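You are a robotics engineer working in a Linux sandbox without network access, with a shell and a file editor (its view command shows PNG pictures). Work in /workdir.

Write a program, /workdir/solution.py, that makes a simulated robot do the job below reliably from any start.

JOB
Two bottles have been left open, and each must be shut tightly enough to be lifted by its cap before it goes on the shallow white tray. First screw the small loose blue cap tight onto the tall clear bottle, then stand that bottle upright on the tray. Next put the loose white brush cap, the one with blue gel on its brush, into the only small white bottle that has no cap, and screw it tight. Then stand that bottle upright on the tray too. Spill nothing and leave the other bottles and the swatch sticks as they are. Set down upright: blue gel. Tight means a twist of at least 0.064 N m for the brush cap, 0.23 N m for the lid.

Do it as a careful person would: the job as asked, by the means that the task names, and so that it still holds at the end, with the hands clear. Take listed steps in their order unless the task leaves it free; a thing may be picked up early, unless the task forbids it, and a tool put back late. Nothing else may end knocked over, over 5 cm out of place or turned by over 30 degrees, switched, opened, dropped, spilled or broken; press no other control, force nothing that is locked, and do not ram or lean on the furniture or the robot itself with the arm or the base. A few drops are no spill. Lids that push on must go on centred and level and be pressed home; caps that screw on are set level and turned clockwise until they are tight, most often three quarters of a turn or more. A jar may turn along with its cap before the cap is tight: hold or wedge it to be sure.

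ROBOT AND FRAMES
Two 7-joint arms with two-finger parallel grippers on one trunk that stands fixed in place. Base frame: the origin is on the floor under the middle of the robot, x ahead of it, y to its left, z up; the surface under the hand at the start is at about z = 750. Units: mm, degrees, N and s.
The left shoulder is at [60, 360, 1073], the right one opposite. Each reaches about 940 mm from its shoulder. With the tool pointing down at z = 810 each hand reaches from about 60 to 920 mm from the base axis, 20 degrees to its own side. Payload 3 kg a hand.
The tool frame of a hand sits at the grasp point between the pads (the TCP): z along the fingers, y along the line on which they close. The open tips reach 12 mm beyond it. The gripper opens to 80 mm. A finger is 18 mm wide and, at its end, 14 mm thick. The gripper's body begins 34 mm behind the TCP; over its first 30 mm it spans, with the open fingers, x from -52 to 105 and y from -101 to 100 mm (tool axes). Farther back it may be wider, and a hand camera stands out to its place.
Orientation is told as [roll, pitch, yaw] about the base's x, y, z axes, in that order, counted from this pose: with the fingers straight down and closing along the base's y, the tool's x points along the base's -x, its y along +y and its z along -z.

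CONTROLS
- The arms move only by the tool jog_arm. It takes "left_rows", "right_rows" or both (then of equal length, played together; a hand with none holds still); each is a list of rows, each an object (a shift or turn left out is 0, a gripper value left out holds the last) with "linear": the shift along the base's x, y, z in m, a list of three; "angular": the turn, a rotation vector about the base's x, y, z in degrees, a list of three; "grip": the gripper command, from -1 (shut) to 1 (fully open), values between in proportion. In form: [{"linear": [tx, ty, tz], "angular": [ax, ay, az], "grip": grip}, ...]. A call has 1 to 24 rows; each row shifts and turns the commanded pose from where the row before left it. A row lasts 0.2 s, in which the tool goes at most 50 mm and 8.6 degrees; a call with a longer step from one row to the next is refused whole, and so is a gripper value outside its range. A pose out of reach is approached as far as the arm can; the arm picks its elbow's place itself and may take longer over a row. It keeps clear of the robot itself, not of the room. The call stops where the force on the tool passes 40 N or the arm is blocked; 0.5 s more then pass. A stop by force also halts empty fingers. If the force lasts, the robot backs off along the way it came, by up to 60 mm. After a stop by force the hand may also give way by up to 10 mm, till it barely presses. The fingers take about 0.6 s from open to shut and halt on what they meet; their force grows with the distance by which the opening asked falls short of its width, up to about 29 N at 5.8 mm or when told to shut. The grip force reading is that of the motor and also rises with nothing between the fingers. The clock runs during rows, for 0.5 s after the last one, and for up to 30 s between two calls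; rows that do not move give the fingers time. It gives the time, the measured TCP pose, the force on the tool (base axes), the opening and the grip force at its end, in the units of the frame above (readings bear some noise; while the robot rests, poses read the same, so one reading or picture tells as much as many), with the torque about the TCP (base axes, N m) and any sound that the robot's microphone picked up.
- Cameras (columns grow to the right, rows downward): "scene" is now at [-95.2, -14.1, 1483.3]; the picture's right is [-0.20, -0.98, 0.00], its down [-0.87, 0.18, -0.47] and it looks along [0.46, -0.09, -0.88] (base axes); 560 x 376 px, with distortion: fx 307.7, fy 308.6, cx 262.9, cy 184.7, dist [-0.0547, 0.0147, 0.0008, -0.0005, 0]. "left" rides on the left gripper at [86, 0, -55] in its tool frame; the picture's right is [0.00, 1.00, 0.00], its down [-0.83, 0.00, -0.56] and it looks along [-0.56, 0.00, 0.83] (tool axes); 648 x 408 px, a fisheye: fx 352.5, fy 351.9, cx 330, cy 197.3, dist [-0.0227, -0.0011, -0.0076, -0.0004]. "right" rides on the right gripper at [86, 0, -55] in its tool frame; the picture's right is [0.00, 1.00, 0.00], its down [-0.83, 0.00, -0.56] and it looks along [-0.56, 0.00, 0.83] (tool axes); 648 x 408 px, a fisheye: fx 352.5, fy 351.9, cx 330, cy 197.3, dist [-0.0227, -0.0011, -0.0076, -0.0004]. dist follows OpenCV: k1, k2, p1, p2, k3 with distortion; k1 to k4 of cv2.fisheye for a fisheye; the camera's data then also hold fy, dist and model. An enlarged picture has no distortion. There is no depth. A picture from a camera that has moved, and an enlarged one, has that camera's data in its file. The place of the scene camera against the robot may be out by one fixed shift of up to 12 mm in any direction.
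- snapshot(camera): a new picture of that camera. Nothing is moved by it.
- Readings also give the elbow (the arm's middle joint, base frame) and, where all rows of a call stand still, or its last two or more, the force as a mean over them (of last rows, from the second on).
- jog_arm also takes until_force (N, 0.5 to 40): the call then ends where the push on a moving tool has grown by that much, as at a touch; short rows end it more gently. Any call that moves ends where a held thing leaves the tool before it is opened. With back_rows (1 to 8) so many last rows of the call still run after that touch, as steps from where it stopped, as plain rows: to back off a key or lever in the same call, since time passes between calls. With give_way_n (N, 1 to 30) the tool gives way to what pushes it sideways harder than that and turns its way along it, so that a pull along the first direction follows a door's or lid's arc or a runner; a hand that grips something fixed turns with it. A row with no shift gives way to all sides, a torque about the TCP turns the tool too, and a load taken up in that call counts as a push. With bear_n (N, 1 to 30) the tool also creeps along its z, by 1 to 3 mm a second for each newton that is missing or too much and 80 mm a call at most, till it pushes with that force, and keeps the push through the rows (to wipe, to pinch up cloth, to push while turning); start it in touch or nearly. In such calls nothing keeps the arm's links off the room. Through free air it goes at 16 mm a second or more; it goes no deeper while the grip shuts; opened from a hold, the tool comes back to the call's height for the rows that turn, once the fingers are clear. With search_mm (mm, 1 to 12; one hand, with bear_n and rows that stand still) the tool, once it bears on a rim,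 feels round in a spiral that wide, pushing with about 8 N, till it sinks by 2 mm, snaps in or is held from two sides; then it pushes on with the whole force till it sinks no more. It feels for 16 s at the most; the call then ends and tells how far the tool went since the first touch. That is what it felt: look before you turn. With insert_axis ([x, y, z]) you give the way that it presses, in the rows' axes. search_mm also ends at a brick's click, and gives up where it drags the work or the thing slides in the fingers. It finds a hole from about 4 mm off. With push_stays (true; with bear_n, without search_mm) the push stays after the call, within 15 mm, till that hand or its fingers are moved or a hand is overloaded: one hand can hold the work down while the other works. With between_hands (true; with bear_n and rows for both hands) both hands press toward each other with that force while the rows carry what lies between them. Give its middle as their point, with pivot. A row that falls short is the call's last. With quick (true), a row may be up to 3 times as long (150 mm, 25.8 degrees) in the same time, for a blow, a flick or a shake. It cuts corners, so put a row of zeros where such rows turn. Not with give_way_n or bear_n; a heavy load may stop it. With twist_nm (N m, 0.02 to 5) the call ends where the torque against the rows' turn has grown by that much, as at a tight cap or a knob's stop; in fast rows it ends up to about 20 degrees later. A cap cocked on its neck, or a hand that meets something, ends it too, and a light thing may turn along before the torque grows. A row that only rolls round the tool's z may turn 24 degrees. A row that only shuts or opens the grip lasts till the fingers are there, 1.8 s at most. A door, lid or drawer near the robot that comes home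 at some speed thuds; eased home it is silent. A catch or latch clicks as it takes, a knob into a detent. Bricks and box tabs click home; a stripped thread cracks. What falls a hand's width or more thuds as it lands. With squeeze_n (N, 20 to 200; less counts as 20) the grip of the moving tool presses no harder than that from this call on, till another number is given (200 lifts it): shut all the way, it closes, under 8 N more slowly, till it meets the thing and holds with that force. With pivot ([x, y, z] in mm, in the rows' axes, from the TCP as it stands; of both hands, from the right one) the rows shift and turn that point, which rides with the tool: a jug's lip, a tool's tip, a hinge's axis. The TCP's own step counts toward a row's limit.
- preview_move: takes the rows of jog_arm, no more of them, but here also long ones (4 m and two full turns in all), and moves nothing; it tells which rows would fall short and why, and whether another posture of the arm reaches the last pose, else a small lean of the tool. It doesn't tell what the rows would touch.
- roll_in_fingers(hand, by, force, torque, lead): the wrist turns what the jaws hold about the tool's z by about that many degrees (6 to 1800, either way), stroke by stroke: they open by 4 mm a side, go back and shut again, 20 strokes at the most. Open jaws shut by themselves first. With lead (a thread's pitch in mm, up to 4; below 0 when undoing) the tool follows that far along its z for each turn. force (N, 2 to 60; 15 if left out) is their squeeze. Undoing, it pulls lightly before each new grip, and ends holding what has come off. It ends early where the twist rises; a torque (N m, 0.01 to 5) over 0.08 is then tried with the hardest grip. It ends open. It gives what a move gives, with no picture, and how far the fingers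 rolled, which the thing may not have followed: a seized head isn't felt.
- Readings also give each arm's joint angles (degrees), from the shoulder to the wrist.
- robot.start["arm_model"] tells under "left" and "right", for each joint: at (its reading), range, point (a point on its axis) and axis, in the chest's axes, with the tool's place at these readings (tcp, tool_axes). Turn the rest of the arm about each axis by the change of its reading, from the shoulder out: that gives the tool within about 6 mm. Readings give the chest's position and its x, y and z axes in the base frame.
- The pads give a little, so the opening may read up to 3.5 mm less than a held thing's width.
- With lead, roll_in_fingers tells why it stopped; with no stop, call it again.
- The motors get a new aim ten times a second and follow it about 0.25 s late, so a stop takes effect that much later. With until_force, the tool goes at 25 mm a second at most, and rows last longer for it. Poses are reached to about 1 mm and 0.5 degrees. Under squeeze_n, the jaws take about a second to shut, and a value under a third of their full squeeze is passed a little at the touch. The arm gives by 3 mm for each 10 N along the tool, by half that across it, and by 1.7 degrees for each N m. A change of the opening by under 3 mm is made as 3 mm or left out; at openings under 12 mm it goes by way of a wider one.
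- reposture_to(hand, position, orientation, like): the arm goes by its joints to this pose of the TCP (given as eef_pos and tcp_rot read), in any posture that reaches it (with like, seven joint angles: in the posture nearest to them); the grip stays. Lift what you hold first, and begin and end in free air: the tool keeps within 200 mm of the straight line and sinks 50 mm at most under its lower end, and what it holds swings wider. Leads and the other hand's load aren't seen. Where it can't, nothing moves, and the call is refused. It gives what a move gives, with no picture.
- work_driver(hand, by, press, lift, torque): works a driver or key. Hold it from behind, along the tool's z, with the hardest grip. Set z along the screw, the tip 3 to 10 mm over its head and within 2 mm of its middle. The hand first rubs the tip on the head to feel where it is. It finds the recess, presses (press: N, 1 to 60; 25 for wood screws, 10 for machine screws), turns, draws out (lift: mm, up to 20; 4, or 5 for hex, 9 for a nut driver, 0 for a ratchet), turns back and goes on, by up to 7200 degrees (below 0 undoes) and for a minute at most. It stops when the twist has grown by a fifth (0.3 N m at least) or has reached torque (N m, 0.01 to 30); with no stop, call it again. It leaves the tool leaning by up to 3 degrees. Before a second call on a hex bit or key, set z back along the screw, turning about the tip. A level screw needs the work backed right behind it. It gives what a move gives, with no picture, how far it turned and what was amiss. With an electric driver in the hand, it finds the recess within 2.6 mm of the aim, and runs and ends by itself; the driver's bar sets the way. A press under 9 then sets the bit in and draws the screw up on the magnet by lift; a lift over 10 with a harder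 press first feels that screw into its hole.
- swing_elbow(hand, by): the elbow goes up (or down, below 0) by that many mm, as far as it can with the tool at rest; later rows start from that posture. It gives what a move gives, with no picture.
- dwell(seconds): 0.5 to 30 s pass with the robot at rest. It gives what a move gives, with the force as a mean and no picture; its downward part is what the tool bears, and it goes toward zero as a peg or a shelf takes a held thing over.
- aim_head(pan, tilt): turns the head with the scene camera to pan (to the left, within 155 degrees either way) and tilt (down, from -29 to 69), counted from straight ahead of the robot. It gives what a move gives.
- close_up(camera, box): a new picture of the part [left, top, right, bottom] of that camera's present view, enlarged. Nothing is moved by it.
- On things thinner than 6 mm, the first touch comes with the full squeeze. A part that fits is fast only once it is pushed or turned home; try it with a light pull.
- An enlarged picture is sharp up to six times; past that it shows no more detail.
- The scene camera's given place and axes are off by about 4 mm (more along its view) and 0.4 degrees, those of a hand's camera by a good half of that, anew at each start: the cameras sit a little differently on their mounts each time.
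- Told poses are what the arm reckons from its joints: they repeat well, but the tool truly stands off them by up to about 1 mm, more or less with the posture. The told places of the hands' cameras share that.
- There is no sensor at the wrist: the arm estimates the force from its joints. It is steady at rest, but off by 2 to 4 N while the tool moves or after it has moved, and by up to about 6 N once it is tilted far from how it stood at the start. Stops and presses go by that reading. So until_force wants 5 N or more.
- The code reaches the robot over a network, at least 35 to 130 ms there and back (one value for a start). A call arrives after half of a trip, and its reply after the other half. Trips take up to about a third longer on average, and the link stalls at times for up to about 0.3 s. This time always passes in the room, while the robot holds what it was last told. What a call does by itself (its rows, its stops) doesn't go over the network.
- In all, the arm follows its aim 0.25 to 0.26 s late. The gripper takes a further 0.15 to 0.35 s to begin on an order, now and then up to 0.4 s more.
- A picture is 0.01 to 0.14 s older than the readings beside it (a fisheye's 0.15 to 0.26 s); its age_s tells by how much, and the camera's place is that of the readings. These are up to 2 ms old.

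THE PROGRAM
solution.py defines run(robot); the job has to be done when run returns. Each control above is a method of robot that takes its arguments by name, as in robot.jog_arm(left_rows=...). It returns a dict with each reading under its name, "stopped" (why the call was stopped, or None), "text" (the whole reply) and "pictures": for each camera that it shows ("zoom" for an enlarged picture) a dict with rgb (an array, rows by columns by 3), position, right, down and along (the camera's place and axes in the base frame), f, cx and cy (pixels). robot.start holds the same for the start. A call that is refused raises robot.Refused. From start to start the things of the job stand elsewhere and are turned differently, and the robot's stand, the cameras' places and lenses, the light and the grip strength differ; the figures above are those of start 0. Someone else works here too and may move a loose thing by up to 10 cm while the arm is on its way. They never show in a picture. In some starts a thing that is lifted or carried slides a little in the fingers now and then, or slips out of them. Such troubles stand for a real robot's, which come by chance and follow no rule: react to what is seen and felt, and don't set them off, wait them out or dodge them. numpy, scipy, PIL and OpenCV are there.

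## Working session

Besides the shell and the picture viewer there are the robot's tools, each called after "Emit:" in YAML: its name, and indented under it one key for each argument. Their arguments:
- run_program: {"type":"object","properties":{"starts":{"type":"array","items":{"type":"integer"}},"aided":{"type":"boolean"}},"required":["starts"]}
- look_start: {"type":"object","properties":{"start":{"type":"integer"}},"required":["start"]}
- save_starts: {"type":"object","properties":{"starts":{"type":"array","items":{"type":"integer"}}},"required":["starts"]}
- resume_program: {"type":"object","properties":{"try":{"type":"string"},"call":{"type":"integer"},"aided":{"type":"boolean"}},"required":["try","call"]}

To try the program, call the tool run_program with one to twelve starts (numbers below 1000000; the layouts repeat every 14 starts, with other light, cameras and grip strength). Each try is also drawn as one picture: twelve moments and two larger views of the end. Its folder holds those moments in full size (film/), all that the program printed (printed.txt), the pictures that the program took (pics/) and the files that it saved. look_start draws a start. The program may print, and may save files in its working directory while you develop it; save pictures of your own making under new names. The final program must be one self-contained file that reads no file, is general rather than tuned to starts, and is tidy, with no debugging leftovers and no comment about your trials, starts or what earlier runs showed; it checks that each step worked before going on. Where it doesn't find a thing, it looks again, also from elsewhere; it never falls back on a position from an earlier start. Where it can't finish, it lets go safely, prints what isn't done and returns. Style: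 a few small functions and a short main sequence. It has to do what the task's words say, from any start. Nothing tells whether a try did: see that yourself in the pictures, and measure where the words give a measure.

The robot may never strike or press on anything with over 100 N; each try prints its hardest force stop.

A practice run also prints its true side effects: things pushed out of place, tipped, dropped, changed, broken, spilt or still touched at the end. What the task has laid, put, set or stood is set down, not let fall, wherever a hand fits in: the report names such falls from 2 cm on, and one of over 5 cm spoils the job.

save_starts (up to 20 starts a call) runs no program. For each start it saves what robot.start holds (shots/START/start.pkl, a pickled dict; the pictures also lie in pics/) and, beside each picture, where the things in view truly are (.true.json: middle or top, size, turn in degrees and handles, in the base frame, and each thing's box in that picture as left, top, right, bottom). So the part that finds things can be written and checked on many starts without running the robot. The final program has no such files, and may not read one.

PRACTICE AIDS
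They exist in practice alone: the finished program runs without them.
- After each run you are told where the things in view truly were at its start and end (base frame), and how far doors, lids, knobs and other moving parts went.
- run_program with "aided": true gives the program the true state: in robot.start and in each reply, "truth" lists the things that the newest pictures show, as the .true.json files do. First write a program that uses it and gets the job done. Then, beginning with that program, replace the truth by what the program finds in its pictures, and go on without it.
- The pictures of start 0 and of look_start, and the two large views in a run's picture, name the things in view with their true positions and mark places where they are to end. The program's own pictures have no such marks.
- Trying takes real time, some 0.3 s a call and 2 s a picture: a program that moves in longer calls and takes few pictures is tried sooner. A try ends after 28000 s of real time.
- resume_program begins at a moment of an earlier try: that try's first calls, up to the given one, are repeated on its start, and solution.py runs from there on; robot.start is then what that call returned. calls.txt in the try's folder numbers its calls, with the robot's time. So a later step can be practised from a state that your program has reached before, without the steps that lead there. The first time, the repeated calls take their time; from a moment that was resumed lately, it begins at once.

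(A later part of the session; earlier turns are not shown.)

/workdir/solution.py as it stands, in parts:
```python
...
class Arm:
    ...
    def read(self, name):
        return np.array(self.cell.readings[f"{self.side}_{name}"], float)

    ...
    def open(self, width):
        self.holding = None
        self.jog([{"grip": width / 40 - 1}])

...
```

View /workdir/dev/ends_final.png

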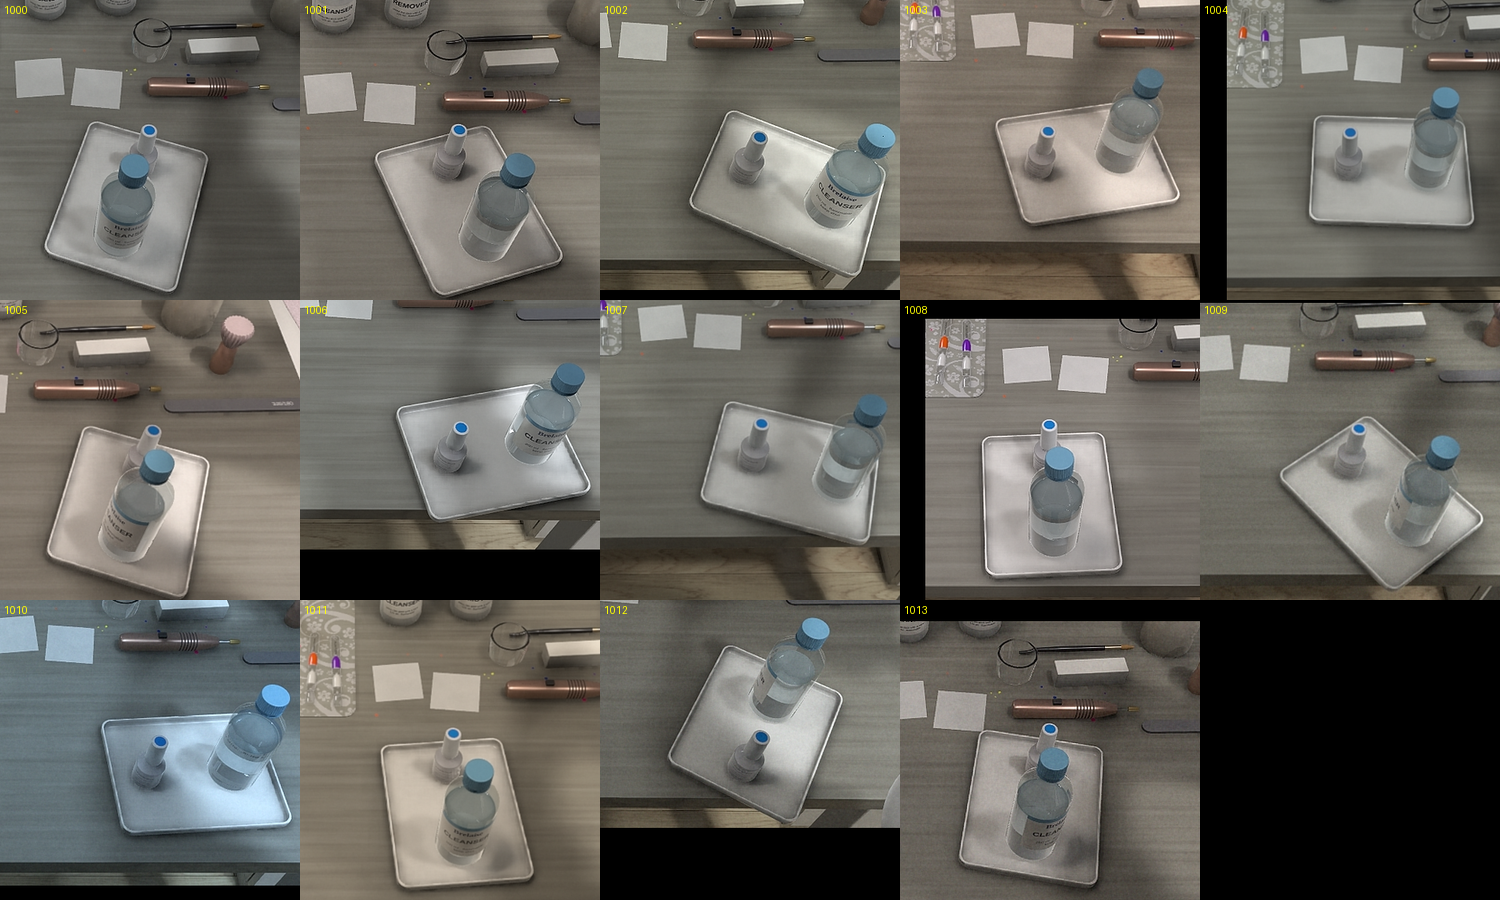

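```bash
cd /workdir && for d in runs/04[34]_start10*; do cmp -s solution.py $d/solution.py && echo -n "same " || echo -n "DIFF($d) "; done; echo; grep -n "truth\|open(.*['\"]\|pickle\|\.save(" solution.py; python3 -m pyflakes solution.py 2>/dev/null; python3 -c "import ast;ast.parse(open('solution.py').read());print('parses')"
```

```text
same same same same same same same same same same same same same same 
287:        self.open(min(self.read("grip_width") + 20, 80))
735:    left.open(left.read("grip_width") + 25)
parses
```

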